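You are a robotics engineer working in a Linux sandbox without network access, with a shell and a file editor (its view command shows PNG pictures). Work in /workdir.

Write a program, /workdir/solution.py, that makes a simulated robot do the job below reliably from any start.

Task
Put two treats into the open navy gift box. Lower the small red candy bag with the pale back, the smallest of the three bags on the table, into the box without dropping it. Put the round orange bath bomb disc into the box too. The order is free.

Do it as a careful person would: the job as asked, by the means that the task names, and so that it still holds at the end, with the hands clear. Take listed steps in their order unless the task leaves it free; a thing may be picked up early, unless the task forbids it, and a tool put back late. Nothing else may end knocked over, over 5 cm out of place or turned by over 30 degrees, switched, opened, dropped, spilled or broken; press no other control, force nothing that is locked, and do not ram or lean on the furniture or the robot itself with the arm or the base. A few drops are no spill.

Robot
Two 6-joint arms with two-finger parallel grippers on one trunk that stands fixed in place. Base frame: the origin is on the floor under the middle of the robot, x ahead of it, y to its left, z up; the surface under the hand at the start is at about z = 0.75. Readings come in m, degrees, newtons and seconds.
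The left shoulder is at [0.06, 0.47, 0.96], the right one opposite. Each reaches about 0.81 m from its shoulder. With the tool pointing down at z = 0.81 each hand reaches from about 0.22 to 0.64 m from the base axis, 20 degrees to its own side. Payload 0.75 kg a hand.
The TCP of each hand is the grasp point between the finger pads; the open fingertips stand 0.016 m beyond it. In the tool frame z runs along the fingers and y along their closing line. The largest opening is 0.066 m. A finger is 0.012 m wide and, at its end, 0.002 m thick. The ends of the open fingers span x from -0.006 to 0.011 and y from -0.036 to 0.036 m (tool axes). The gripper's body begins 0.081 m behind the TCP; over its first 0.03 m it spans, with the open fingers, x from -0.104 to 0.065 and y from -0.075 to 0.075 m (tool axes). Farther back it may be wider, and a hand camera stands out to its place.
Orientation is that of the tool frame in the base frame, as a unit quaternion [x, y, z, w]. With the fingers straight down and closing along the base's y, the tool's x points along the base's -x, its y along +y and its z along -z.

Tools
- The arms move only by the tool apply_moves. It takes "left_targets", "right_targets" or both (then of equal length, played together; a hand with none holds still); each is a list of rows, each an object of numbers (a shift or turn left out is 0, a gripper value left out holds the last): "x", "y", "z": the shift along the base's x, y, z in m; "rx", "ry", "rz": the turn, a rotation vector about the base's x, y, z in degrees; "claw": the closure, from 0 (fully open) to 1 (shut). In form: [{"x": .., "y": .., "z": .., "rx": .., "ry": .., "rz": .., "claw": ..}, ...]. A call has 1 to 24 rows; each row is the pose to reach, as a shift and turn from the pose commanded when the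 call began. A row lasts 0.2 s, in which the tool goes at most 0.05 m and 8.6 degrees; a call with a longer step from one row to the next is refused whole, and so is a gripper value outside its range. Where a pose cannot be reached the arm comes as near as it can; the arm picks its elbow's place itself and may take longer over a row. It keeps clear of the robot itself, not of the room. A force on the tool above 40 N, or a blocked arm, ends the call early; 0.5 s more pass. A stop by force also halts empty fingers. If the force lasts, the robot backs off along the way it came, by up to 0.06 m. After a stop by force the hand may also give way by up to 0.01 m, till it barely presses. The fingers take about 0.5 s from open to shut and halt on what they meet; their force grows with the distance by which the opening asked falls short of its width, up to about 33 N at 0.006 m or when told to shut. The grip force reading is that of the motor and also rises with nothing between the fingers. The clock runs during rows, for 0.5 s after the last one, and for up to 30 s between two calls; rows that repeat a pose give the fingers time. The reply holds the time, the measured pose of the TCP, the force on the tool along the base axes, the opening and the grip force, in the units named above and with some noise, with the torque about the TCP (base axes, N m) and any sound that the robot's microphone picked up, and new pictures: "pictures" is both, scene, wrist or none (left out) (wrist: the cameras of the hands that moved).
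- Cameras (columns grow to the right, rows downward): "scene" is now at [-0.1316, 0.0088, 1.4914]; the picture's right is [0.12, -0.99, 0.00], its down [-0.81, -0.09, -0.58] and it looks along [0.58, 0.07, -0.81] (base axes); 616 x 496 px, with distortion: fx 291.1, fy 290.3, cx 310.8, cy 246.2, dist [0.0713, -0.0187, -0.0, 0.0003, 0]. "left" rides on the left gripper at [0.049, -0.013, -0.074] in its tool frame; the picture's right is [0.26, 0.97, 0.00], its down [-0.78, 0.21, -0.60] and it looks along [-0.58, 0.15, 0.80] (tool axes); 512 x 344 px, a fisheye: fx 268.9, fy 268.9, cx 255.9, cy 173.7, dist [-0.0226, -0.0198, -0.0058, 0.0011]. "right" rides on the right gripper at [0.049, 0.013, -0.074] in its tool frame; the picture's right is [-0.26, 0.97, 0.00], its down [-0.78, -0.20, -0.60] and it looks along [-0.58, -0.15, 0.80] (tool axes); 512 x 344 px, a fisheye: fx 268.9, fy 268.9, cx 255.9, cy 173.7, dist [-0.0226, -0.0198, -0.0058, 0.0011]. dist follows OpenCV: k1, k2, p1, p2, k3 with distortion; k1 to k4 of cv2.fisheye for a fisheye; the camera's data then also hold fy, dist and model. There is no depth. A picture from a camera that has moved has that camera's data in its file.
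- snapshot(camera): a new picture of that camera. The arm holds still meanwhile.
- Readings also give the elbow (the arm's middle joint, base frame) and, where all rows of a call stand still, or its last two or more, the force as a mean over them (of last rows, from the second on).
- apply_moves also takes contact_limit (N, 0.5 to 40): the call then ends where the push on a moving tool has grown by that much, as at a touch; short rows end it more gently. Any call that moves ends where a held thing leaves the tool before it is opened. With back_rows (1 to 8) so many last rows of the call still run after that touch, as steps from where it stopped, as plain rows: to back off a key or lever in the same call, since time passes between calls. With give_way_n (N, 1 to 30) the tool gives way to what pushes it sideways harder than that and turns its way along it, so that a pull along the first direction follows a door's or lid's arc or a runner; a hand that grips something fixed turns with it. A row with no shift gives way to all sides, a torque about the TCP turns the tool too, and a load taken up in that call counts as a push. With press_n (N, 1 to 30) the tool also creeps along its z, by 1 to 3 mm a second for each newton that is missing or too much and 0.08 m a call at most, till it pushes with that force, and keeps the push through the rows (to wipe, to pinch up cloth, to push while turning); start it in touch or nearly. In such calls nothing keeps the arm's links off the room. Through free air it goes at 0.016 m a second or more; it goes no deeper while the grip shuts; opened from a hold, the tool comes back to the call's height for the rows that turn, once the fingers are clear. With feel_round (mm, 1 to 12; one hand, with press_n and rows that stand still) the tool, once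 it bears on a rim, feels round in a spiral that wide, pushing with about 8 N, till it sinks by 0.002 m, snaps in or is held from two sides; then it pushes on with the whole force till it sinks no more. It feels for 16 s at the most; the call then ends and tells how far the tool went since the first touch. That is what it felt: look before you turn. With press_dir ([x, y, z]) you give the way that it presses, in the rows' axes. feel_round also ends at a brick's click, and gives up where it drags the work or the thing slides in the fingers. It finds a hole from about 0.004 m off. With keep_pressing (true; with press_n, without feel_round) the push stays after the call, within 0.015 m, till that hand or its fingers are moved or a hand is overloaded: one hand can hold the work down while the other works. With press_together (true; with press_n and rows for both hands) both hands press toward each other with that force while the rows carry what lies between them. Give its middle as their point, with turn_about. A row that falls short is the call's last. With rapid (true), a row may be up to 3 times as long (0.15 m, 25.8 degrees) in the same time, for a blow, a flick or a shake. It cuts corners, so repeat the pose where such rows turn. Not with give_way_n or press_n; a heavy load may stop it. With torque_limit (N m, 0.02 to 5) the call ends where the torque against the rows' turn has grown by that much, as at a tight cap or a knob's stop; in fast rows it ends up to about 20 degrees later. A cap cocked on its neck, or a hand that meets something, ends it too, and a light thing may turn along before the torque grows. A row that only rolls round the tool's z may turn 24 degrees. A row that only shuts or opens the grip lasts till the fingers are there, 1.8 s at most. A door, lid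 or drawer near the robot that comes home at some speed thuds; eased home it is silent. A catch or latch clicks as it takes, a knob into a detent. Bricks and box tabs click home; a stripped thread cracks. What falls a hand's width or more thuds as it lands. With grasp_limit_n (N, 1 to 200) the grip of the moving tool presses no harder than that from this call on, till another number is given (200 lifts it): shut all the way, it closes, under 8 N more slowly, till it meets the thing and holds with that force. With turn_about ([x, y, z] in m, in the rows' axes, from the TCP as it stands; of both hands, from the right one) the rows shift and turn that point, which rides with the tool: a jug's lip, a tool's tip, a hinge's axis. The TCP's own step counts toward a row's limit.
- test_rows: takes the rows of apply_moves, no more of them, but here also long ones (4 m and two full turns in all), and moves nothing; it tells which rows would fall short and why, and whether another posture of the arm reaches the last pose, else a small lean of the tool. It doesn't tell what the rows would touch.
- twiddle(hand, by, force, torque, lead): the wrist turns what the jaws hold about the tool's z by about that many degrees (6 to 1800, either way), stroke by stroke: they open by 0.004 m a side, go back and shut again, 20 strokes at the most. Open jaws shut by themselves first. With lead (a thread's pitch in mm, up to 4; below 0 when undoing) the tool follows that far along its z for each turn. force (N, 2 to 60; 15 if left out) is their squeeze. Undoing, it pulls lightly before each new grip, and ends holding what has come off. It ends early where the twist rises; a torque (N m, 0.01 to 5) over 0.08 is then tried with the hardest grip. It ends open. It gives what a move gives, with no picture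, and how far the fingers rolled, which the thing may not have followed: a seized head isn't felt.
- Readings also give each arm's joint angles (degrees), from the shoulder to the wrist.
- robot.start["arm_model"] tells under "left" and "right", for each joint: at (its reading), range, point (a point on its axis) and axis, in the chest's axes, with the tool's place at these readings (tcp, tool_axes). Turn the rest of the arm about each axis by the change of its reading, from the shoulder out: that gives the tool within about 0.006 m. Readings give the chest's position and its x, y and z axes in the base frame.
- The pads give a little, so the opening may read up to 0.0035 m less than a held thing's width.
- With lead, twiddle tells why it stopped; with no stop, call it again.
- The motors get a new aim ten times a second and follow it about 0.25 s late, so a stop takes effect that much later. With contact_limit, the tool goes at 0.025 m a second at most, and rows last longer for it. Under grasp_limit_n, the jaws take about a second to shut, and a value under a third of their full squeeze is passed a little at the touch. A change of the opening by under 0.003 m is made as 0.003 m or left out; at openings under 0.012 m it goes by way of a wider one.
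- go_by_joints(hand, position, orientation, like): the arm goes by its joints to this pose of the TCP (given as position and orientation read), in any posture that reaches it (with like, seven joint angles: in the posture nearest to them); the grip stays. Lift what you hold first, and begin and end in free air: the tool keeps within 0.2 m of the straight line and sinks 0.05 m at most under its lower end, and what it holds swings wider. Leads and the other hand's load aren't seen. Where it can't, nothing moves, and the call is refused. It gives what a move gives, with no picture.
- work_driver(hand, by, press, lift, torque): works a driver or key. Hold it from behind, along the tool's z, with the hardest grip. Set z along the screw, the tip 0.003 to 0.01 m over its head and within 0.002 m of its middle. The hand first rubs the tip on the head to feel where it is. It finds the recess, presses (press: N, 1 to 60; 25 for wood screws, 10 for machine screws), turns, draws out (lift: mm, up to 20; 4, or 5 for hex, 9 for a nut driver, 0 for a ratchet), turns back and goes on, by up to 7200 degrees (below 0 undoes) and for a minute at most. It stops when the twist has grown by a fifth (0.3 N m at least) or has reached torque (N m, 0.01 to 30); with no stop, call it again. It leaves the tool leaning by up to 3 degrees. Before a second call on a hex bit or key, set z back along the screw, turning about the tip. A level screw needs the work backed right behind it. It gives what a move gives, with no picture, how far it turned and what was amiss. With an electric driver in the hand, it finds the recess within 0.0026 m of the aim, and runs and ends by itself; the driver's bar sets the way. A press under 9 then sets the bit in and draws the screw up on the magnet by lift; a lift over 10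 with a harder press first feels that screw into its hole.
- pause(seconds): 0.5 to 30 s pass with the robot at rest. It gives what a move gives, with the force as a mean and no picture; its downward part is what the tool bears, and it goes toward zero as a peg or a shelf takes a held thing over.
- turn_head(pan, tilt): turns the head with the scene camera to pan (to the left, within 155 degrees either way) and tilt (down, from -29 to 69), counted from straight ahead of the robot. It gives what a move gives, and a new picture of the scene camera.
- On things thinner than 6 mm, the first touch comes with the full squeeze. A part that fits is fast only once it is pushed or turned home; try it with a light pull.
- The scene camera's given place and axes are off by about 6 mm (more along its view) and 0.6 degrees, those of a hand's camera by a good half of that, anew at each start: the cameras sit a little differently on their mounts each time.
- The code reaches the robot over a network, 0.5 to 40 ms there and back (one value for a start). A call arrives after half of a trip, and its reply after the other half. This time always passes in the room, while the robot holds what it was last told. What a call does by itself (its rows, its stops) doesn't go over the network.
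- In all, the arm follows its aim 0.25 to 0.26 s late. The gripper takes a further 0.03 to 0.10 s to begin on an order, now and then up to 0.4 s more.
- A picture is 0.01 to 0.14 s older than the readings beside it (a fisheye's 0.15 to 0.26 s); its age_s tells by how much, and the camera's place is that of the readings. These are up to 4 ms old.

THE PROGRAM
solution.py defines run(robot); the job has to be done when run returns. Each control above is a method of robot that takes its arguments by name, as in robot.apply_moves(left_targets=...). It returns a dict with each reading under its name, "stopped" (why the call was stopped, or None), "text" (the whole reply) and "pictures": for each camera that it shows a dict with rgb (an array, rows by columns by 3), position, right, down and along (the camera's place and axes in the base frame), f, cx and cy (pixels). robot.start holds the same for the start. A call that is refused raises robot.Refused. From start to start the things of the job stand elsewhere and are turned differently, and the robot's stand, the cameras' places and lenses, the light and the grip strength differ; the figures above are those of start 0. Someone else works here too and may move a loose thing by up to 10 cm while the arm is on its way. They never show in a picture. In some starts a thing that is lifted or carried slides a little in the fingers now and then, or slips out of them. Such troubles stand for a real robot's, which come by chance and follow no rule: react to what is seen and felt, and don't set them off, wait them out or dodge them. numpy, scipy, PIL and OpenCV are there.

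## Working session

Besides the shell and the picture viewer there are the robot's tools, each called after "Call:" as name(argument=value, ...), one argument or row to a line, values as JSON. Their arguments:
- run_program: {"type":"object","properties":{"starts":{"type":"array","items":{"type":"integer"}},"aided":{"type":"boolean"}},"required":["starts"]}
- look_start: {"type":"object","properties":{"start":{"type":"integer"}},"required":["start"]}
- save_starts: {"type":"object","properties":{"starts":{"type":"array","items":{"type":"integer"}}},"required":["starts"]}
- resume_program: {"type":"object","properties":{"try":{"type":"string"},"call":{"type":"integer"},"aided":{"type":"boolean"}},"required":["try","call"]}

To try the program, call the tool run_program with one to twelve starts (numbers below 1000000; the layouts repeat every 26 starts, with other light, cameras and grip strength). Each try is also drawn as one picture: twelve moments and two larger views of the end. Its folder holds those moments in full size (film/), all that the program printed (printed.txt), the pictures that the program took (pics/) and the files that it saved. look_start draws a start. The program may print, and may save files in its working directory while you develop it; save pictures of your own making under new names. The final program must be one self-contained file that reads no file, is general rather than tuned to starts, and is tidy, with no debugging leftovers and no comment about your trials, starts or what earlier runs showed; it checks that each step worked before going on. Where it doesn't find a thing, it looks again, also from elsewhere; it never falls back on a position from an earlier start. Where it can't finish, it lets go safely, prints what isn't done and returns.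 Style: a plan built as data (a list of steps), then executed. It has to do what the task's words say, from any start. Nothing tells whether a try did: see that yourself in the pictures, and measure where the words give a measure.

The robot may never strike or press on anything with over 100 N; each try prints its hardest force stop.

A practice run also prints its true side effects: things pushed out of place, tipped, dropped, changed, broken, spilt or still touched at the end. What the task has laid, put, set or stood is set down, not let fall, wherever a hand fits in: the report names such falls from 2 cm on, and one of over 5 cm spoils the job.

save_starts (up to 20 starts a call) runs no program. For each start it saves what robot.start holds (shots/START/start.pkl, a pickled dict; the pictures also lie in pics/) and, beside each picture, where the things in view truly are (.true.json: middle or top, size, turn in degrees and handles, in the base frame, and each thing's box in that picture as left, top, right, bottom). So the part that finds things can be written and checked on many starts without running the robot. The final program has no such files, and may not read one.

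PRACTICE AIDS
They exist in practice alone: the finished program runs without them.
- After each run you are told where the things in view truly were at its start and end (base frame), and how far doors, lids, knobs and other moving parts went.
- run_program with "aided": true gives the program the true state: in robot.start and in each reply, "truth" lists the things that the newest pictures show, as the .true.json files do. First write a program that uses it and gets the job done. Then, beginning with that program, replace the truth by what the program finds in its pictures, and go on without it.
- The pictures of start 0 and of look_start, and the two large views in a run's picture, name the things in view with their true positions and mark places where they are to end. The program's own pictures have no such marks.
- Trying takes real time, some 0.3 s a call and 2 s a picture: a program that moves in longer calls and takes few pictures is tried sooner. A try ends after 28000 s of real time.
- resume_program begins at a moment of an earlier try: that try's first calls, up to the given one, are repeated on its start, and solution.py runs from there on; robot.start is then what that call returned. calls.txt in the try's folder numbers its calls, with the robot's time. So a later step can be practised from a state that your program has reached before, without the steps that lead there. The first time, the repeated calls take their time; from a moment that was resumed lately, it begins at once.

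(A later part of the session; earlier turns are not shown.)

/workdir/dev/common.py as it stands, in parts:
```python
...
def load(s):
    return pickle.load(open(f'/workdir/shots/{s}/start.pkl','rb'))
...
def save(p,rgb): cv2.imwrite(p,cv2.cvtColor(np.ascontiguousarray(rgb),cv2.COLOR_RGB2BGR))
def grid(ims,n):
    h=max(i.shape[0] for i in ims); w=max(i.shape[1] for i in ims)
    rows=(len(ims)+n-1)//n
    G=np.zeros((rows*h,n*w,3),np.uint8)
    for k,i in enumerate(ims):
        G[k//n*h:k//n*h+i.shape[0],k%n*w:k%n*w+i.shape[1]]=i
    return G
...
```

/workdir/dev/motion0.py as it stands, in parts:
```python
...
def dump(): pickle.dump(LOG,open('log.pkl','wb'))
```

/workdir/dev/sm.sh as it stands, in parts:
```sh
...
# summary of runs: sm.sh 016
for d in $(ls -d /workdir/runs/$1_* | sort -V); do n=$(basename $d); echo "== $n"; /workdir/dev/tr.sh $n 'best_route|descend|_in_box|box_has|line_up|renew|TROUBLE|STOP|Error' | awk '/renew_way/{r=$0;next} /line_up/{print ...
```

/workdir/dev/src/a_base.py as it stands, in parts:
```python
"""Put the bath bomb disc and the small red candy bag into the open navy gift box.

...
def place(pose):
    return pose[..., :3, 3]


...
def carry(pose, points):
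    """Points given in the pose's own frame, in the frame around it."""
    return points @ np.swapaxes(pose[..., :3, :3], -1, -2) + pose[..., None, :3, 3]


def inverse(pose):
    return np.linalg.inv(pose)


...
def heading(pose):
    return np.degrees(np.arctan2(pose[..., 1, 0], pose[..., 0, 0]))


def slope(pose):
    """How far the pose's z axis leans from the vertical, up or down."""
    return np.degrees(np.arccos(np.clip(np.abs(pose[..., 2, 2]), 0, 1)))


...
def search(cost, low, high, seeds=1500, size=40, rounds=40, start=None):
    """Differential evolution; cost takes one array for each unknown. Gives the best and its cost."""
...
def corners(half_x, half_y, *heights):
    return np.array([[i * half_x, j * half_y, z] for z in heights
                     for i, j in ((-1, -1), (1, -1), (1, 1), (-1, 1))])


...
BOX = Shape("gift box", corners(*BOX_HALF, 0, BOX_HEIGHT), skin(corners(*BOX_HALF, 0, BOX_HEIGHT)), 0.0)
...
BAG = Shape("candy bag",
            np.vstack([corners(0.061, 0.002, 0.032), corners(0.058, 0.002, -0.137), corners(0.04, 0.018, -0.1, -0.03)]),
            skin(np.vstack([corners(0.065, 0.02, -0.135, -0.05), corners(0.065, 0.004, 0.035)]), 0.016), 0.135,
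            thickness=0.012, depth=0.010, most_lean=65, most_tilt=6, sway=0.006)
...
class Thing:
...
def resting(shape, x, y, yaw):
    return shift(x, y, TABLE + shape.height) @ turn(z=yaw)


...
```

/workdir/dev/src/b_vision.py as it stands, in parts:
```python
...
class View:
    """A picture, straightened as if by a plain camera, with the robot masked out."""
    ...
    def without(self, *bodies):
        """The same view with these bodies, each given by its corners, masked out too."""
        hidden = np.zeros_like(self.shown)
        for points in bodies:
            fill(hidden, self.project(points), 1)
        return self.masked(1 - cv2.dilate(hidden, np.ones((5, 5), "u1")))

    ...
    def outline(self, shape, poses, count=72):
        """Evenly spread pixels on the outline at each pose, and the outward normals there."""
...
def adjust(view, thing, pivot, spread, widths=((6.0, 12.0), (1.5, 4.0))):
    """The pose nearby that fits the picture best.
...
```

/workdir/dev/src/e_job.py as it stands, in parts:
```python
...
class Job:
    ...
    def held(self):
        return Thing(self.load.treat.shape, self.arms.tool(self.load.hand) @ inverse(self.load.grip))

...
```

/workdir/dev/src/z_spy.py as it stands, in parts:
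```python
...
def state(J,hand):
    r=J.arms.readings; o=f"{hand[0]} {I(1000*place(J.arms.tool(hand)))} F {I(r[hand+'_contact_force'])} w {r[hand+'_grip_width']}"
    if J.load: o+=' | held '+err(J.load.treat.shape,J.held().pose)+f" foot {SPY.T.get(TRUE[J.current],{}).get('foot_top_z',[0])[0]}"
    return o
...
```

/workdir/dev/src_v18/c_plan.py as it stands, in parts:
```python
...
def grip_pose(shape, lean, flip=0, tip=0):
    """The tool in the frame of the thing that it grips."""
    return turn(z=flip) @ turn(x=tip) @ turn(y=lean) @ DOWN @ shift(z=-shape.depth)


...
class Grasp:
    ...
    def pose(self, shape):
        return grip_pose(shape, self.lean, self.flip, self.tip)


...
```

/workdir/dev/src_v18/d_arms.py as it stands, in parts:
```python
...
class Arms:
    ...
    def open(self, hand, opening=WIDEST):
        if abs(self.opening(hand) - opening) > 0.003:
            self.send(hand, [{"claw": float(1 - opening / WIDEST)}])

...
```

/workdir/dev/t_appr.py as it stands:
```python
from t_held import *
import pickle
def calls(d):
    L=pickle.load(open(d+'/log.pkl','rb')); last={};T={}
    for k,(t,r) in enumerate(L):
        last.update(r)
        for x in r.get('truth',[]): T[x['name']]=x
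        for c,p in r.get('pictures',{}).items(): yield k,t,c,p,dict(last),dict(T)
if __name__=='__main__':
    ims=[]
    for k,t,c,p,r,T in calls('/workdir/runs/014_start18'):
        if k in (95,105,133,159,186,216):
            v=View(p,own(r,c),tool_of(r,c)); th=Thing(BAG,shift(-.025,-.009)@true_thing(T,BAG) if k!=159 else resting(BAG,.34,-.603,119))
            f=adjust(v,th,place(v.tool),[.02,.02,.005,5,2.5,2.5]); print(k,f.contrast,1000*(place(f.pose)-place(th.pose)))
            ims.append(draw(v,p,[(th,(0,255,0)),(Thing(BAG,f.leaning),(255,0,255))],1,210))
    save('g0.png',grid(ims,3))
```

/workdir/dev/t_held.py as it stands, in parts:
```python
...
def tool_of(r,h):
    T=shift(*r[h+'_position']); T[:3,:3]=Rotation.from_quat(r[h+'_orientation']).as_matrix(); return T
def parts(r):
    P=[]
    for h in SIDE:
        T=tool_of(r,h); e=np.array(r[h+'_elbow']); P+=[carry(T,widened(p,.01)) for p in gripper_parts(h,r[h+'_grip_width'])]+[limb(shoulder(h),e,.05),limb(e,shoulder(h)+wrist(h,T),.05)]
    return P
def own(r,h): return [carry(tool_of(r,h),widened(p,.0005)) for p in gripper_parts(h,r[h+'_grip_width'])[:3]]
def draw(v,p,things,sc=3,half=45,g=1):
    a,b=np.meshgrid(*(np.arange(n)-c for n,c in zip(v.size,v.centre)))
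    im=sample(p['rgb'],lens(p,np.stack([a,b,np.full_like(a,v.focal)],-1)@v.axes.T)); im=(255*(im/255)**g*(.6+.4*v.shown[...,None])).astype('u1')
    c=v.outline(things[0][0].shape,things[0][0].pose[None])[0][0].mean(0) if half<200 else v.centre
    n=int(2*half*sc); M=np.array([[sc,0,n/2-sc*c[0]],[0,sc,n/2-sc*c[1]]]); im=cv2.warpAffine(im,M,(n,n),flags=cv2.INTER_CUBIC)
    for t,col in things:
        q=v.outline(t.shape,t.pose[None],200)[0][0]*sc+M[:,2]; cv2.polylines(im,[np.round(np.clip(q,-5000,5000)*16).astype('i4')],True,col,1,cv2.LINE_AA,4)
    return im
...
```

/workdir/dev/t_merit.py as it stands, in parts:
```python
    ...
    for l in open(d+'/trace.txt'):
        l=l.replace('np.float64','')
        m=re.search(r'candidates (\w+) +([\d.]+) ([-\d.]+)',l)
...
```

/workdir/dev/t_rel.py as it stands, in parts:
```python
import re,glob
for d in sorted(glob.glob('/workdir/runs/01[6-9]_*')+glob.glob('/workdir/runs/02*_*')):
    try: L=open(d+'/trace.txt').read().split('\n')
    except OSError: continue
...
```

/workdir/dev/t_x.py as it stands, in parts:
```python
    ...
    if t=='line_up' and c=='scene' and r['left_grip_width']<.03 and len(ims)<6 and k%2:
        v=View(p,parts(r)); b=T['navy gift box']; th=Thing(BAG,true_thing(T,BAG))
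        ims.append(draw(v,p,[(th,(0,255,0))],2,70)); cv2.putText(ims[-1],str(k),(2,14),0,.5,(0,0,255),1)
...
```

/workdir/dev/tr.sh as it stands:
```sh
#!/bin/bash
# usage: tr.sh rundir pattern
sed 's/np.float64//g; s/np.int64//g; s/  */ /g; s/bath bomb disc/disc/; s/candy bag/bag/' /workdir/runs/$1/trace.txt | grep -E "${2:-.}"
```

View /workdir/dev/g0.png

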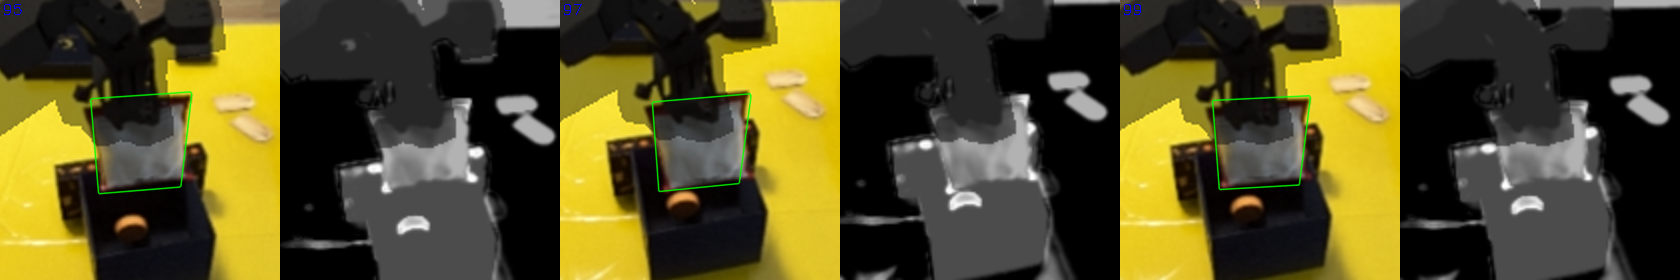

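```bash
cd /workdir/dev; cat > t_bagfit.py <<'EOF'
from t_appr import *
from multiprocessing import Pool
def cases(d):
    tr=open(d+'/trace.txt').read().replace('np.float64','').split('\n'); ev={}; lean=box=disc=None
    L=pickle.load(open(d+'/log.pkl','rb')); last={}; T={}; state=[]
    for t,r in L:
        last.update(r)
        for x in r.get('truth',[]): T[x['name']]=x
        state.append((dict(last),dict(T)))
    n=0
    for l in tr:
        m=re.match(r' *[\d.]+ #(\d+) (\w+)',l)
        if not m: continue
        k=int(m.group(1)); r,T=state[k]
        q=re.search(r'(survey gift|box_has_moved) +at (-?\d+) (-?\d+) \d+ err (-?\d+) (-?\d+) \S+ yaw (\S+)',l)
        if q: box=resting(BOX,int(q.group(2))/1e3,int(q.group(3))/1e3,T['navy gift box']['yaw']+int(q.group(6))); berr=np.array([int(q.group(4)),int(q.group(5)),0])
        q=re.search(r'survey.*bath +at (-?\d+) (-?\d+) (\d+)',l)
        if q: disc=np.array([int(x)/1e3 for x in q.groups()])
        q=re.search(r'best_route candy (\w+).*lean (\S+)',l)
        if q: hand,lean=q.group(1),float(q.group(2))
        q=re.search(r' grip .*held at (-?\d+) (-?\d+) (8\d\d)',l)
        if q:
            tool=tool_of(r,hand); held=tool@inverse(grip_pose(BAG,lean)); held[:3,3]=np.array([int(x)/1e3 for x in q.groups()])+.05*held[:3,2]; grip=inverse(held)@tool; n=0
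        if 'adjust candy' in l and L[k][0]=='line_up' and n<4:
            n+=1; yield k,L[k][1]['pictures']['scene'],r,T,hand,grip,box,berr,disc
def fit(v,tool,grip,box,disc,var):
    walls=carry(box,BOX.outline); front=np.argsort(walls[:4,0])[:2]; hide=[walls[np.r_[front,front+4]]]
    if var.get('disc') and disc is not None: hide.append(disc+corners(var['disc'],var['disc'],-.02,.03))
    return adjust(v.without(*hide),Thing(BAG,tool@inverse(grip)),place(tool),var.get('spread',[0.022,0.013,0.005,4,3,12]),((3.,6.),(.8,2.)))
VARS=[{},{'disc':.03},{'disc':.03,'spread':[0.022,0.010,0.004,3,2,12]}]
def one(d):
    out=[]
    for k,p,r,T,hand,grip,box,berr,disc in cases(d):
        v=View(p,parts(r)); tool=tool_of(r,hand); row=[]
        for var in VARS:
            f=fit(v,tool,grip,box,disc,var); t=T['candy bag']
            e=1000*(carry(f.leaning,np.array([[0,0,-.05]]))[0]-t['centre'])-berr
            row.append([*e,(heading(f.leaning)-t['yaw']+90)%180-90,f.contrast])
        out.append((d[-11:].replace('_start','/'),k,np.array(row)))
    return out
if __name__=='__main__':
    R=sum(Pool(2).map(one,[d for d in sorted(glob.glob('/workdir/runs/01[6-9]_*')) if not d.endswith('018_start86')]),[])
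    pickle.dump(R,open('bagfit.pkl','wb')); A=np.array([x[2] for x in R]); print(len(A))
    for j,var in enumerate(VARS):
        print(var,'mean',A[:,j].mean(0).round(2),'sd',A[:,j].std(0).round(2),'maxabs',np.abs(A[:,j]).max(0).round(1),'minc',A[:,j,4].min().round(2))
        print('   ',[(R[i][0],R[i][1],*A[i,j,[0,3]].round().astype(int).tolist()) for i in np.argsort(-np.abs(A[:,j,0]))[:8]])
EOF
time python3 t_bagfit.py
```

```text
97
{} mean [-3.55  0.22  2.6  -0.41  0.45] sd [7.71 2.86 5.47 2.17 0.13] maxabs [23.2  7.8 41.4  6.3  0.7] minc 0.1
    [('019/85', 88, -23, -1), ('019/90', 220, -22, 3), ('019/90', 144, -21, 2), ('019/90', 140, -20, 3), ('019/85', 86, -20, -1), ('019/90', 216, -20, 2), ('019/90', 88, -18, 1), ('019/85', 84, -16, -2)]
{'disc': 0.03} mean [-2.41  0.18  2.82 -0.77  0.47] sd [6.77 3.42 6.05 2.11 0.14] maxabs [20.7 14.  43.3  6.5  0.7] minc 0.11
    [('019/85', 86, -21, -1), ('019/85', 84, -17, -2), ('019/88', 157, -14, 1), ('019/96', 88, -13, 1), ('019/96', 90, -12, 1), ('017/49', 63, 12, -2), ('016/40', 57, 12, -2), ('019/88', 159, -12, 0)]
{'disc': 0.03, 'spread': [0.022, 0.01, 0.004, 3, 2, 12]} mean [-1.56  0.1   3.04 -0.9   0.45] sd [7.27 3.47 7.41 2.12 0.14] maxabs [25.5 13.9 47.   6.7  0.7] minc 0.08
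    [('019/85', 86, 25, 1), ('019/85', 84, -15, -3), ('019/88', 157, -13, 1), ('017/49', 63, 13, -2), ('019/96', 88, -12, 1), ('016/42', 460, -12, 0), ('016/40', 57, 12, 0), ('019/96', 90, -12, 2)]
real	0m24.456s
user	0m39.476s
sys	0m1.226s
```

```bash
cd /workdir/dev; cat > t_x.py <<'EOF'
from t_bagfit import *
R=pickle.load(open('bagfit.pkl','rb'))
print([(a,k,m[1].round(2).tolist()) for a,k,m in R if m[1,4]<.24 or abs(m[1,2])>12 or abs(m[1,1])>9])
ims=[]
for d,ks in (('019_start85',(84,86,88)),('019_start88',(157,)),('019_start96',(88,)),('017_start49',(63,))):
  for k,p,r,T,hand,grip,box,berr,disc in cases('/workdir/runs/'+d):
    if k in ks:
        v=View(p,parts(r)); f=fit(v,tool_of(r,hand),grip,box,disc,VARS[1]); th=Thing(BAG,f.leaning)
        ims.append(draw(v,p,[(th,(255,0,255)),(Thing(BAG,tool_of(r,hand)@inverse(grip)),(0,255,255))],2.2,60,.7)); cv2.putText(ims[-1],d[-2:]+' '+str(k),(2,14),0,.5,(0,0,255),1)
        q=v.outline(BAG,th.pose[None])[0][0].mean(0).astype(int)
        m=cv2.resize((255*(v.maps[BAG.name]*(.5+.5*v.shown))[q[1]-60:q[1]+60,q[0]-60:q[0]+60]).astype('u1'),ims[-1].shape[:2]); ims.append(np.dstack([m]*3))
save('g0.png',grid(ims,6))
EOF
python3 t_x.py; dev=..; /workdir/dev/tr.sh 019_start85 | grep -v advance | cut -c1-150 | sed -n '/best_route candy/,$p' | grep -v renew
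```

```text
[('019/85', 88, [7.2, 13.98, 29.2, -1.43, 0.14]), ('019/85', 90, [3.92, 3.54, 43.27, -2.76, 0.11]), ('019/90', 92, [-6.43, 3.33, 1.15, -0.46, 0.22]), ('019/90', 140, [-3.57, -13.8, 3.38, -1.7, 0.22]), ('019/90', 142, [-4.22, 3.17, 0.49, 0.06, 0.24])]
117.7 #69 best_route candy left direct True cost 12 lean -50 tip 0 open 0.066 g 16 way left 12
125.5 #71 adjust candy c 0.50 d 3 -3 -6 at 486 250 829 err -9 -13 -6 yaw 1 tilt 0/0 warm 0.41
129.4 #73 adjust candy c 0.18 d -10 10 -1 at 476 260 834 err -19 -3 -1 yaw 1 tilt 0/0 warm 0.42
130.4 #75 adjust candy c 0.15 d -2 4 1 at 475 264 836 err -20 1 1 yaw 1 tilt 0/0 warm 0.44
130.4 #75 approach l 441 224 924 F 11 -17 -3 w 0.066
136.1 #80 grip l 469 260 891 F 0 -2 6 w 0.016 | held at 474 265 835 err -22 2 0 yaw 1 tilt 1/0 foot 0.75
137.5 #81 lift l 460 248 916 F 0 3 -12 w 0.0138 | held at 464 253 860 err -18 7 3 yaw 2 tilt 1/8 foot 0.764
145.8 #84 adjust candy c 0.42 d -18 -40 -5 at 439 -96 988 err -23 1 6 yaw -2 tilt 17/16 warm 0.19
149.1 #86 adjust candy c 0.45 d -15 -5 -2 at 444 -65 965 err -26 0 10 yaw 1 tilt 11/10 warm 0.19
151.7 #88 adjust candy c 0.43 d -6 -3 -1 at 453 -70 990 err -29 0 12 yaw 2 tilt 4/3 warm 0.18
154.1 #90 adjust candy c 0.43 d 2 -4 0 at 458 -66 978 err -25 0 8 yaw 2 tilt 10/8 warm 0.19
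156.9 #92 adjust candy c 0.41 d -3 -3 -1 at 453 -70 982 err -23 -1 7 yaw 4 tilt 10/7 warm 0.17
159.4 #94 adjust candy c 0.40 d -1 -3 0 at 455 -69 979 err -21 -1 6 yaw 3 tilt 10/7 warm 0.17
161.7 #96 adjust candy c 0.41 d -1 -3 0 at 455 -70 983 err -19 -1 5 yaw 3 tilt 10/7 warm 0.17
164.0 #98 adjust candy c 0.41 d -3 0 0 at 451 -71 984 err -20 -1 3 yaw 4 tilt 10/7 warm 0.17
166.0 #100 adjust candy c 0.43 d -3 1 0 at 454 -70 987 err -20 0 4 yaw 3 tilt 10/7 warm 0.18
166.0 #100 line_up l 490 -10 1064 F 8 -5 2 w 0.0134 | held at 454 -70 987 err -20 0 4 yaw 3 tilt 10/7 foot 0.891
173.6 #107 descend h 19 plan 0 touch -39 63 l 492 -9 936 F -14 14 15 w 0.0134 | held at 458 -76 863 err -12 -7 6 yaw 4 tilt 7/8 foot 0.763
189.6 #119 seek_bag_in_box True 0.38
189.6 #119 survey gift at 471 -64 816 err -10 -6 0 yaw -1 tilt 0/0 | bath at 521 -79 772 err -6 -2 -5 yaw 1 tilt 0/0 | candy at 471 -64 835 err 4 -8 -
```

View /workdir/dev/g0.png

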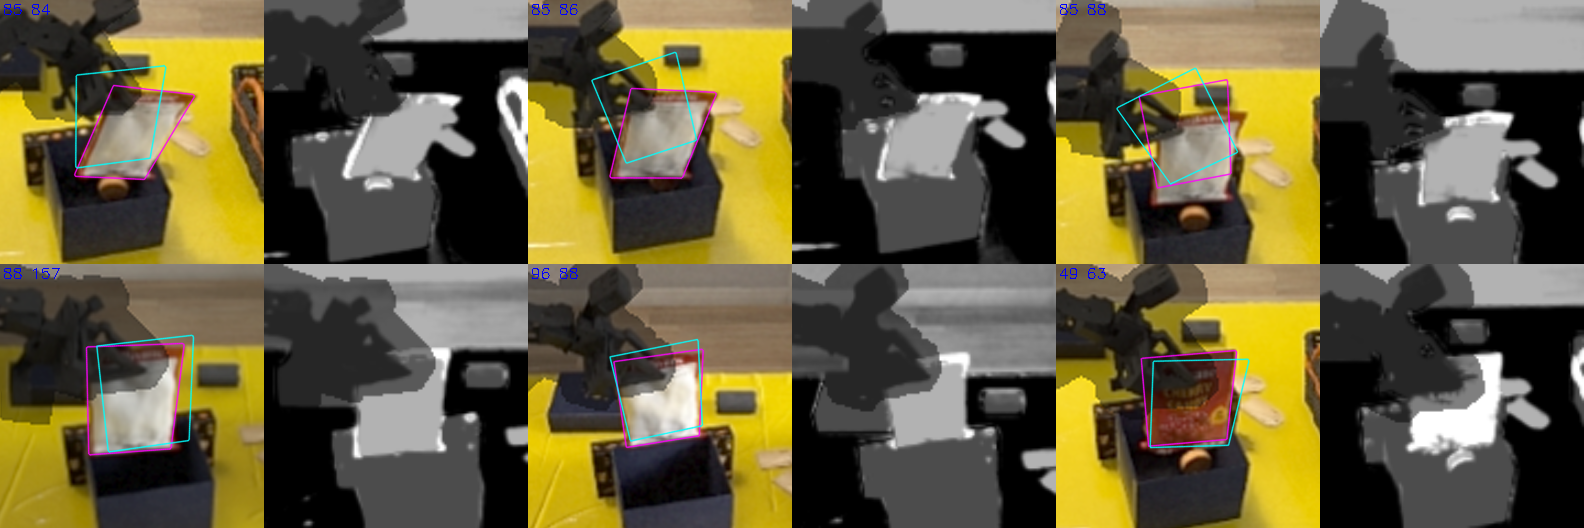

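```bash
cd /workdir/dev; cat > t_off.py <<'EOF'
from t_appr import *
rows=[]
for d in sorted(glob.glob('/workdir/runs/01[5-9]_*')+glob.glob('/workdir/runs/02*_*')):
    try: tr=open(d+'/trace.txt').read().replace('np.float64','').split('\n')
    except OSError: continue
    L=pickle.load(open(d+'/log.pkl','rb')); last={}; T={}; state=[]
    for t,r in L:
        last.update(r)
        for x in r.get('truth',[]): T[x['name']]=x
        state.append((dict(last),dict(T)))
    cur=None
    for l in tr:
        m=re.match(r' *[\d.]+ #(\d+) (\w+)',l)
        if not m: continue
        k=int(m.group(1)); r,T=state[k]
        q=re.search(r'best_route candy (\w+).*lean (\S+) tip (\S+)',l)
        if q: hand,lean=q.group(1),float(q.group(2)); looks=[]; cur=None
        q=re.search(r'adjust candy c (\S+) .*err (\S+) (\S+) (\S+) yaw \S+ tilt (\d+)/(\d+)',l)
        if q and L[k][0]=='approach': looks.append([float(x) for x in q.groups()])
        if q and L[k][0]=='line_up' and cur is not None: cur['tilts'].append(int(q.group(6)))
        if re.search(r' grip .*held at (-?\d+) (-?\d+) (8\d\d)',l):
            tool=tool_of(r,hand); held=tool@inverse(grip_pose(BAG,lean)); t=T['candy bag']; ax=held[:3,0]
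            cur=dict(n=d[-11:].replace('_start','/'),lean=lean,off=round(1000*(place(held)-t['centre'])@ax),z=round(1000*(place(held)[2]-.885)),w=r[hand+'_grip_width'],looks=[round(np.array(x[1:4])@ax) for x in looks],tilts=[]); rows.append(cur)
for c in sorted(rows,key=lambda c:c['lean']): print(c['n'],int(c['lean']),'off',c['off'],'z',c['z'],'w',round(c['w']*1000),c['looks'],'t',c['tilts'][:1],len(c['tilts']),end=' | ')
EOF
python3 t_off.py
```

```text
017/42 -55 off -4 z -4 w 18 [-7, -7, -4] t [3] 3 | 017/44 -55 off -2 z 1 w 14 [-6, -5] t [5] 3 | 017/49 -55 off 3 z -1 w 17 [1, 1, 4] t [6] 3 | 017/62 -55 off 5 z -3 w 13 [1, 2, 6] t [9] 2 | 017/71 -55 off 13 z 3 w 15 [5, 9, 13] t [7] 3 | 019/96 -55 off -5 z 1 w 12 [-7, -7] t [8] 2 | 016/42 -50 off 0 z 0 w 16 [-8, -4, 0] t [5] 9 | 019/85 -50 off -13 z 0 w 16 [-16, -16, -14] t [16] 9 | 016/41 -35 off 26 z -2 w 14 [18, 24] t [8] 2 | 016/47 -35 off 8 z 3 w 14 [4, 6] t [3] 3 | 019/94 -35 off -5 z -6 w 16 [-17, -14, -11] t [6] 2 | 015/29 -30 off 15 z -2 w 17 [17, 14] t [1] 2 | 015/34 -30 off 41 z -3 w 12 [34, 40] t [18] 2 | 016/39 -30 off 29 z 2 w 16 [22, 25, 27] t [8] 2 | 018/81 -30 off 10 z -2 w 17 [8, 7] t [1] 3 | 015/27 -25 off 26 z -3 w 16 [27, 27] t [3] 3 | 017/50 -25 off 6 z -5 w 16 [5, 5] t [1] 2 | 017/52 -25 off -1 z -1 w 14 [-8, -2] t [5] 2 | 018/82 -25 off 34 z -1 w 13 [28, 33] t [] 0 | 018/82 -25 off 10 z -2 w 16 [4, 8] t [0] 2 | 019/90 -25 off 19 z 0 w 13 [13, 20] t [4] 8 | 019/90 -25 off 25 z -3 w 14 [24, 25] t [9] 24 | 019/90 -25 off 5 z 0 w 14 [-5, 2, 3] t [3] 12 | 016/38 -20 off 2 z 2 w 15 [-2, -1] t [2] 2 | 018/83 -15 off 11 z -7 w 17 [11, 12] t [5] 2 | 019/91 -15 off 8 z -7 w 17 [9, 9] t [2] 2 | 017/63 -10 off 4 z -4 w 15 [5, 5] t [5] 2 | 018/84 -10 off 10 z -9 w 17 [11, 9] t [] 0 | 018/84 -10 off -5 z -9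 w 17 [-6, -7] t [5] 2 | 015/37 -5 off 3 z -4 w 16 [2, 3] t [5] 2 | 018/89 -5 off 1 z -3 w 15 [0, 1] t [] 0 | 015/32 0 off -11 z -12 w 19 [-12, -14] t [2] 2 | 015/33 0 off -14 z -8 w 17 [-18, -13] t [] 0 | 016/48 5 off 9 z -9 w 16 [7, 8] t [1] 2 | 015/26 10 off 11 z -13 w 17 [0, 8, 14] t [4] 2 | 015/30 15 off 8 z -15 w 17 [2, 9] t [2] 2 | 015/33 15 off -10 z -9 w 16 [-11, -11] t [4] 2 | 015/31 20 off 6 z -16 w 18 [6, 7] t [8] 2 | 017/51 20 off -1 z -13 w 18 [0, -1] t [1] 2 | 018/79 20 off 3 z -12 w 18 [1, 4] t [] 0 | 016/40 25 off -9 z -11 w 19 [-5, -7] t [6] 2 | 019/81 25 off -9 z -6 w 18 [-5, -6] t [2] 2 | 019/86 25 off 0 z -8 w 17 [2, 5] t [1] 2 | 015/28 30 off -5 z -8 w 16 [2, -4] t [3] 2 | 016/43 30 off -4 z -7 w 17 [-2, -4] t [1] 2 | 017/41 35 off 2 z -9 w 17 [5, 3] t [3] 2 | 017/60 35 off -3 z -3 w 15 [-5, -2] t [1] 3 | 018/80 35 off -7 z -10 w 15 [-3, -6] t [3] 3 | 018/86 35 off -2 z -11 w 17 [0, -4] t [3] 3 | 016/45 55 off -9 z 2 w 15 [-15, -11] t [2] 7 | 017/72 55 off 23 z -10 w 17 [24, 24] t [8] 3 | 015/35 60 off -5 z -9 w 13 [3, -3] t [9] 2 | 015/36 60 off 2 z -9 w 14 [10, 4] t [9] 2 | 016/46 60 off -2 z -6 w 14 [-2, -2] t [4] 2 | 019/88 60 off 1 z -4 w 12 [3, 3] t [3] 2 | 018/87 65 off -7 z -10 w 14 [-1, -7] t [4] 2 | 
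```

```bash
cd /workdir/dev; cat > t_look.py <<'EOF'
from t_appr import *
def looks(d):
    tr=open(d+'/trace.txt').read().replace('np.float64','').split('\n')
    L=pickle.load(open(d+'/log.pkl','rb')); last={}; T={}; state=[]
    for t,r in L:
        last.update(r)
        for x in r.get('truth',[]): T[x['name']]=x
        state.append((dict(last),dict(T)))
    for l in tr:
        m=re.match(r' *[\d.]+ #(\d+) (\w+)',l)
        if not m: continue
        k=int(m.group(1)); r,T=state[k]
        q=re.search(r'best_route candy (\w+).*lean (\S+) tip (\S+)',l)
        if q: hand,lean,n=q.group(1),float(q.group(2)),0
        q=re.search(r'adjust candy c (\S+) d (\S+) (\S+) (\S+) at (\S+) (\S+) (\S+) err (\S+) (\S+) (\S+) yaw (\S+)',l)
        if q and L[k][0]=='approach' and T['candy bag']['tilt']<20:
            g=[float(x) for x in q.groups()]; t=T['candy bag']
            yield dict(k=k,n=n,hand=hand,lean=lean,p=L[k][1]['pictures'][hand],r=r,T=T,start=resting(BAG,(g[4]-g[1])/1e3,(g[5]-g[2])/1e3,t['yaw']+g[10]),true=resting(BAG,*t['centre'][:2],t['yaw'])); n+=1
if __name__=='__main__':
  ims=[]
  for d in ('015_start34','018_start82','016_start39','019_start90','017_start72','019_start85'):
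    for c in list(looks('/workdir/runs/'+d))[:2]:
        tool=tool_of(c['r'],c['hand']); v=View(c['p'],own(c['r'],c['hand']),tool)
        f=adjust(v,Thing(BAG,c['start']),place(tool),[.018,.018,.005,5,2.5,2.5] if c['n']==0 else [.005,.01,.005,5,2.5,2.5])
        im=draw(v,c['p'],[(Thing(BAG,c['true']),(0,255,0)),(Thing(BAG,f.leaning),(255,0,255))],.9,210)[30:-30]; cv2.putText(im,d[-2:]+f" {c['n']} lean {c['lean']} s{slope(f.leaning):.0f}",(2,14),0,.5,(0,255,255),1); ims.append(im)
  save('g0.png',grid(ims,4))
EOF
python3 t_look.py
```

```text
(no output)
```

View /workdir/dev/g0.png

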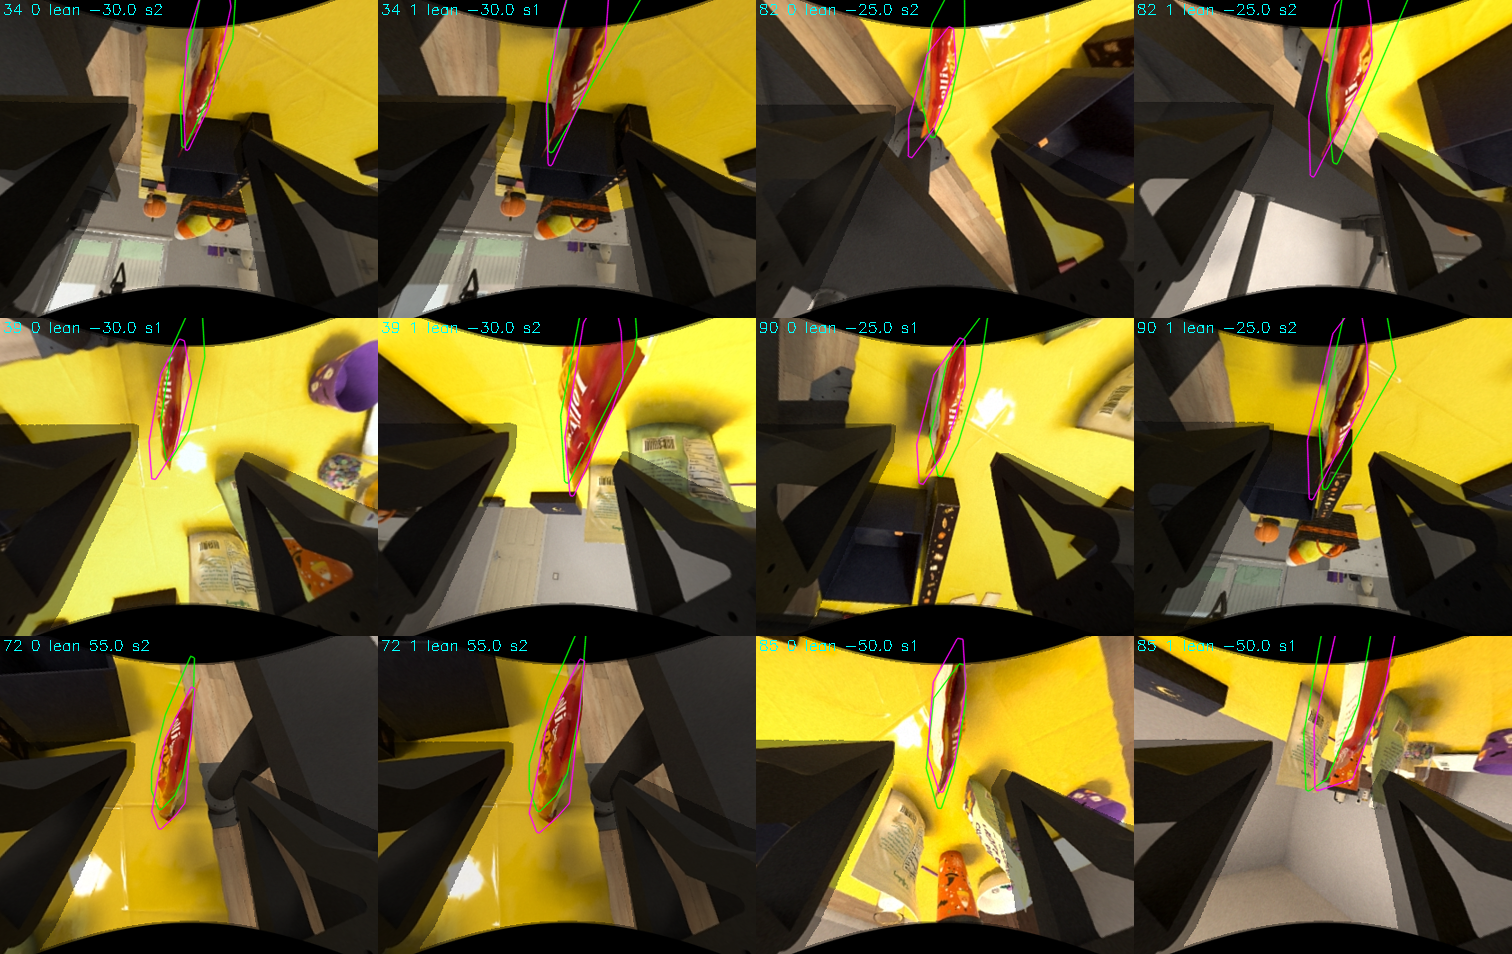

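```bash
cd /workdir; for n in 88 94; do echo == $n; dev/tr.sh 019_start$n '#' | grep -vE 'advance|candidates candy|renew|recover|seek' | cut -c1-140 | sed -n '/INJECT/,/best_route candy/p' | sed 's/survey gift.*bath/survey/; s/^ *[0-9.]* //' | head -44; done; echo == 86;  dev/tr.sh 019_start86 'candidates bath' | sed 's/.*bath//' | sed -n '3,20p' | tr '\n' '|'; echo; echo == 91;  dev/tr.sh 019_start91 'candidates bath|best_route|adjust bath' | sed 's/.*bath//' | sed -n '8,60p' | cut -c1-60| tr '\n' '|'
```

```text
== 88
#17 TROUBLE-INJECT ('half', 'bath')
#19 TROUBLE the disc slipped out of the fingers
#30 candidates bath 0.0225 0.86 456 -310 ; 0.59 648 -309
#30 candidates bath 0.008 0.89 469 -316 ; 0.54 653 -325
#33 candidates bath 0.0225 0.82 459 -313 ; 0.56 631 -365
#33 candidates bath 0.008 0.83 471 -318 ; 0.52 647 -372
#33 candidates bath 0.0225 0.92 449 -308 ; 0.56 625 -372
#33 candidates bath 0.008 0.97 462 -314 ; 0.52 643 -378
#33 survey at 462 -314 758 err 
#33 best_route bath right direct False cost 110 lean 0.0 tip 0 open 0.066 g 15 way left 73
#36 adjust bath c 0.54 d 4 -5 1 at 466 -319 759 err 3 10 1 yaw 59 tilt 0/90 warm 0.66
#38 adjust bath c 0.57 d 2 -2 1 at 468 -321 759 err 5 8 1 yaw 61 tilt 0/90 warm 0.73
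#38 approach r 472 -317 817 F -7 0 21 w 0.066
#38 TROUBLE the hand touched something on its way to the disc
#47 candidates bath 0.0225 0.86 456 -310 ; 0.59 633 -366
#47 candidates bath 0.008 0.90 469 -316 ; 0.53 650 -375
#50 candidates bath 0.0225 0.82 459 -313 ; 0.56 654 -309
#50 candidates bath 0.008 0.84 471 -319 ; 0.51 651 -373
#50 candidates bath 0.0225 0.92 450 -308 ; 0.57 629 -371
#50 candidates bath 0.008 0.97 462 -315 ; 0.56 646 -378
#50 survey at 462 -315 758 err 
#50 best_route bath right direct False cost 134 lean 0.0 tip 0 open 0.061 g 39 way left 73
#54 adjust bath c 0.67 d 2 -4 0 at 464 -319 758 err 1 10 0 yaw -28 tilt 0/90 warm 0.71
#56 adjust bath c 0.76 d -1 -4 -1 at 463 -323 757 err 0 6 -1 yaw -29 tilt 0/90 warm 0.81
#56 approach r 463 -318 802 F 5 2 5 w 0.0609
#61 grip r 467 -324 775 F -2 -1 15 w 0.0486 | held at 463 -323 758 err 0 2 0 yaw -30 tilt 1/90 foot 0.75
#62 lift r 467 -322 804 F -2 -2 -10 w 0.0483 | held at 463 -321 787 err 0 3 0 yaw -30 tilt 1/90 foot 0.778
#65 adjust bath c 0.72 d 1 3 0 at 431 -47 796 err -4 10 1 yaw -30 tilt 0/91 warm 0.82
#68 lower_onto_table r 436 -53 775 F -16 -17 7 w 0.0483 | held at 435 -46 759 err -3 10 1 yaw -29 tilt 0/90 foot 0.75
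#73 candidates bath 0.0225 1.26 429 -44 ; 1.23 426 -44
#73 candidates bath 0.008 1.28 441 -44 ; 0.55 648 -376
#73 survey at 441 -44 758 err 2
#73 best_route bath left direct True cost 85 lean -20 tip 16 open 0.066 g 23 way left 85
#76 adjust bath c 0.89 d 4 -12 0 at 445 -56 758 err 6 0 0 yaw 82 tilt 0/90 warm 0.91
#78 adjust bath c 0.90 d -1 -4 1 at 443 -60 759 err 4 -4 1 yaw 88 tilt 0/90 warm 0.93
#78 approach l 444 -36 797 F -20 21 2 w 0.066
#83 TROUBLE the fingers missed the disc
#93 candidates bath 0.0225 1.25 449 -46 ; 1.25 449 -46
#93 candidates bath 0.008 1.27 461 -47 ; 1.27 462 -47
#93 survey at 461 -47 758 err 1
#93 best_route bath left direct True cost 97 lean -5 tip -24 open 0.066 g 26 way left 97
#96 adjust bath c 0.76 d -8 -14 0 at 454 -61 758 err -6 -2 0 yaw 69 tilt 0/90 warm 0.77
#98 adjust bath c 0.68 d -1 -3 0 at 453 -64 758 err -7 -5 0 yaw 73 tilt 0/90 warm 0.80
#98 approach l 436 -53 797 F -16 26 3 w 0.0657
== 94
#17 TROUBLE-INJECT ('half', 'bath')
#19 TROUBLE the disc slipped out of the fingers
#30 candidates bath 0.0225 0.71 580 -71 ; 0.70 567 -71
#30 candidates bath 0.008 0.69 588 -69 ; 0.55 616 -378
#33 candidates bath 0.0225 0.78 585 -68 ; 0.77 585 -66
#33 candidates bath 0.008 0.76 593 -63 ; 0.52 620 -367
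#33 candidates bath 0.0225 0.73 578 -77 ; 0.71 564 -76
#33 candidates bath 0.008 0.72 586 -75 ; 0.52 618 -391
#41 candidates bath 0.0225 0.77 374 259 ; 0.17 533 304
#41 candidates bath 0.008 0.36 375 270 ; 0.36 375 270
#41 candidates bath 0.0225 0.41 375 258 ; 0.35 774 -501
#41 candidates bath 0.008 0.46 714 -412 ; 0.45 716 -413
#41 candidates bath 0.0225 0.76 378 366 ; 0.76 378 366
#41 candidates bath 0.008 0.57 397 385 ; 0.51 394 376
#49 candidates bath 0.0225 0.92 738 -300 ; 0.91 742 -300
#49 candidates bath 0.008 0.46 592 -379 ; 0.45 384 -560
#49 candidates bath 0.0225 1.31 578 -106 ; 0.58 588 -391
#49 candidates bath 0.008 1.34 587 -102 ; 1.34 588 -102
#49 survey at 587 -102 758 err
#49 best_route bath right direct False cost 108 lean 5.0 tip -24 open 0.066 g 38 way left 48
#52 adjust bath c 0.91 d 19 26 0 at 606 -76 758 err 0 0 0 yaw 33 tilt 0/90 warm 0.95
#54 adjust bath c 0.87 d 5 3 -1 at 611 -73 757 err 5 3 -1 yaw 37 tilt 0/90 warm 0.94
#54 approach r 599 -91 796 F -27 -17 3 w 0.0659
#59 TROUBLE the fingers missed the disc
#74 candidates bath 0.0225 0.74 565 -47 ; 0.74 565 -47
#74 candidates bath 0.008 0.73 586 -42 ; 0.56 615 -376
#77 candidates bath 0.0225 0.82 582 -42 ; 0.82 582 -42
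#77 candidates bath 0.008 0.81 591 -37 ; 0.51 636 -315
#77 candidates bath 0.0225 0.76 574 -49 ; 0.75 564 -48
#77 candidates bath 0.008 0.76 584 -49 ; 0.51 620 -387
#85 candidates bath 0.0225 0.75 374 259 ; 0.15 504 306
#85 candidates bath 0.008 0.34 375 270 ; 0.34 370 271
#85 candidates bath 0.0225 0.37 372 259 ; 0.29 708 -391
#85 candidates bath 0.008 0.55 716 -413 ; 0.51 718 -415
#85 candidates bath 0.0225 0.77 378 366 ; 0.77 378 366
#85 candidates bath 0.008 0.57 398 384 ; 0.53 394 375
#93 candidates bath 0.0225 0.88 741 -299 ; 0.85 742 -299
#93 candidates bath 0.008 0.48 602 -379 ; 0.47 386 -559
#93 candidates bath 0.0225 1.31 576 -81 ; 0.57 588 -391
#93 candidates bath 0.008 1.37 585 -76 ; 1.37 585 -76
#93 survey at 585 -76 758 err 
#93 best_route bath right direct False cost 79 lean 15.0 tip 24 open 0.066 g 36 way left 21
#96 adjust bath c 0.84 d 11 29 -1 at 596 -47 757 err -8 2 -1 yaw -49 tilt 0/90 warm 0.93
#98 adjust bath c 0.68 d 5 2 -2 at 601 -45 756 err -3 4 -2 yaw -48 tilt 0/90 warm 0.90
== 86
 0.0225 0.61 393 -143 ; 0.58 569 -387| 0.008 0.61 408 -145 ; 0.51 579 -398| 0.0225 0.62 392 -137 ; 0.60 566 -372| 0.008 0.63 408 -138 ; 0.50 577 -384| 0.0225 0.65 402 -147 ; 0.52 560 -459| 0.008 0.65 415 -153 ; 0.46 576 -468| 0.0225 0.63 356 117 ; 0.60 356 110| 0.008 0.45 348 135 ; 0.45 348 135| 0.0225 0.80 323 136 ; 0.36 559 -9| 0.008 0.64 311 134 ; 0.33 465 242| 0.0225 0.61 314 170 ; 0.37 579 -151| 0.008 0.40 318 173 ; 0.37 593 -166| 0.0225 0.83 713 -330 ; 0.55 559 -346| 0.008 0.44 574 -354 ; 0.39 551 -407| 0.0225 0.56 560 -354 ; 0.49 535 -412| 0.008 0.41 420 -127 ; 0.39 559 197| 0.0225 0.60 571 -383 ; 0.48 549 -436| 0.008 0.60 581 -398 ; 0.59 581 -398|
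== 91
 0.0225 0.64 559 -363 ; 0.58 561 -435| 0.008 0.59 573 -369 ; 0.59 573 -369| 0.0225 0.72 315 384 ; 0.58 546 -376| 0.008 0.63 325 393 ; 0.56 563 -384| 0.0225 0.52 310 442 ; 0.52 322 367| 0.008 0.51 331 374 ; 0.51 328 376| 0.0225 0.63 407 352 ; 0.54 626 -149| 0.008 0.56 393 353 ; 0.41 595 49| 0.0225 0.58 637 -107 ; 0.56 564 105| 0.008 0.47 575 115 ; 0.46 655 -104| 0.0225 0.87 708 -319 ; 0.60 546 -465| 0.008 0.45 557 -471 ; 0.43 557 -383| 0.0225 0.83 678 -332 ; 0.80 674 -332| 0.008 0.40 605 195 ; 0.35 631 -22| 0.0225 0.72 371 354 ; 0.60 563 -373| 0.008 0.74 371 369 ; 0.56 372 358| right direct True cost 63 lean -25 tip 0 open 0.066 g 59 wa| c 0.35 d 51 -17 6 at 759 -336 778 err 332 752 770 yaw 79 ti| 0.0225 0.65 574 -298 ; 0.65 571 -299| 0.008 0.57 582 -312 ; 0.54 568 -363| 0.0225 0.61 561 -350 ; 0.60 563 -422| 0.008 0.56 575 -356 ; 0.52 577 -429| 0.0225 0.74 316 383 ; 0.62 548 -363| 0.008 0.66 324 394 ; 0.65 326 395| 0.0225 0.54 456 373 ; 0.54 309 447| 0.008 0.50 328 377 ; 0.50 328 377| 0.0225 0.68 408 352 ; 0.55 628 -151| 0.008 0.58 394 353 ; 0.41 595 48| 0.0225 0.60 565 107 ; 0.58 638 -107| 0.008 0.48 578 118 ; 0.45 655 -102| 0.0225 0.59 545 -451 ; 0.56 625 -312| 0.008 0.43 556 -456 ; 0.42 564 -375| 0.0225 1.11 681 -317 ; 1.01 674 -316| 0.008 0.54 690 -310 ; 0.48 692 -314| right direct True cost 61 lean 20 tip 0 open 0.066 g 63 way| c 0.25 d 36 10 1 at 717 -307 773 err 290 781 765 yaw 61 til| 0.0225 0.66 555 -337 ; 0.66 555 -337| 0.008 0.61 570 -344 ; 0.58 569 -416| 0.0225 0.63 565 -332 ; 0.59 565 -403| 0.008 0.59 578 -339 ; 0.54 579 -409| 0.0225 0.75 316 384 ; 0.58 551 -343| 0.008 0.67 322 396 ; 0.55 568 -353| 0.0225 0.54 322 367 ; 0.53 310 447| 0.008 0.53 329 376 ; 0.53 328 377| 0.0225 0.61 392 335 ; 0.58 626 -147| 0.008 0.54 392 353 ; 0.43 640 -163| 0.0225 0.58 566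 106 ; 0.58 637 -107| 0.008 0.48 577 115 ; 0.48 577 115| 0.0225 0.70 631 -292 ; 0.57 552 -431| 0.008 0.45 563 -436 ; 0.44 572 -355| 0.0225 0.70 687 -296 ; 0.57 543 -354| 0.008 0.42 605 192 ; 0.36 543 -358| 0.0225 0.73 368 356 ; 0.56 544 -398|
```

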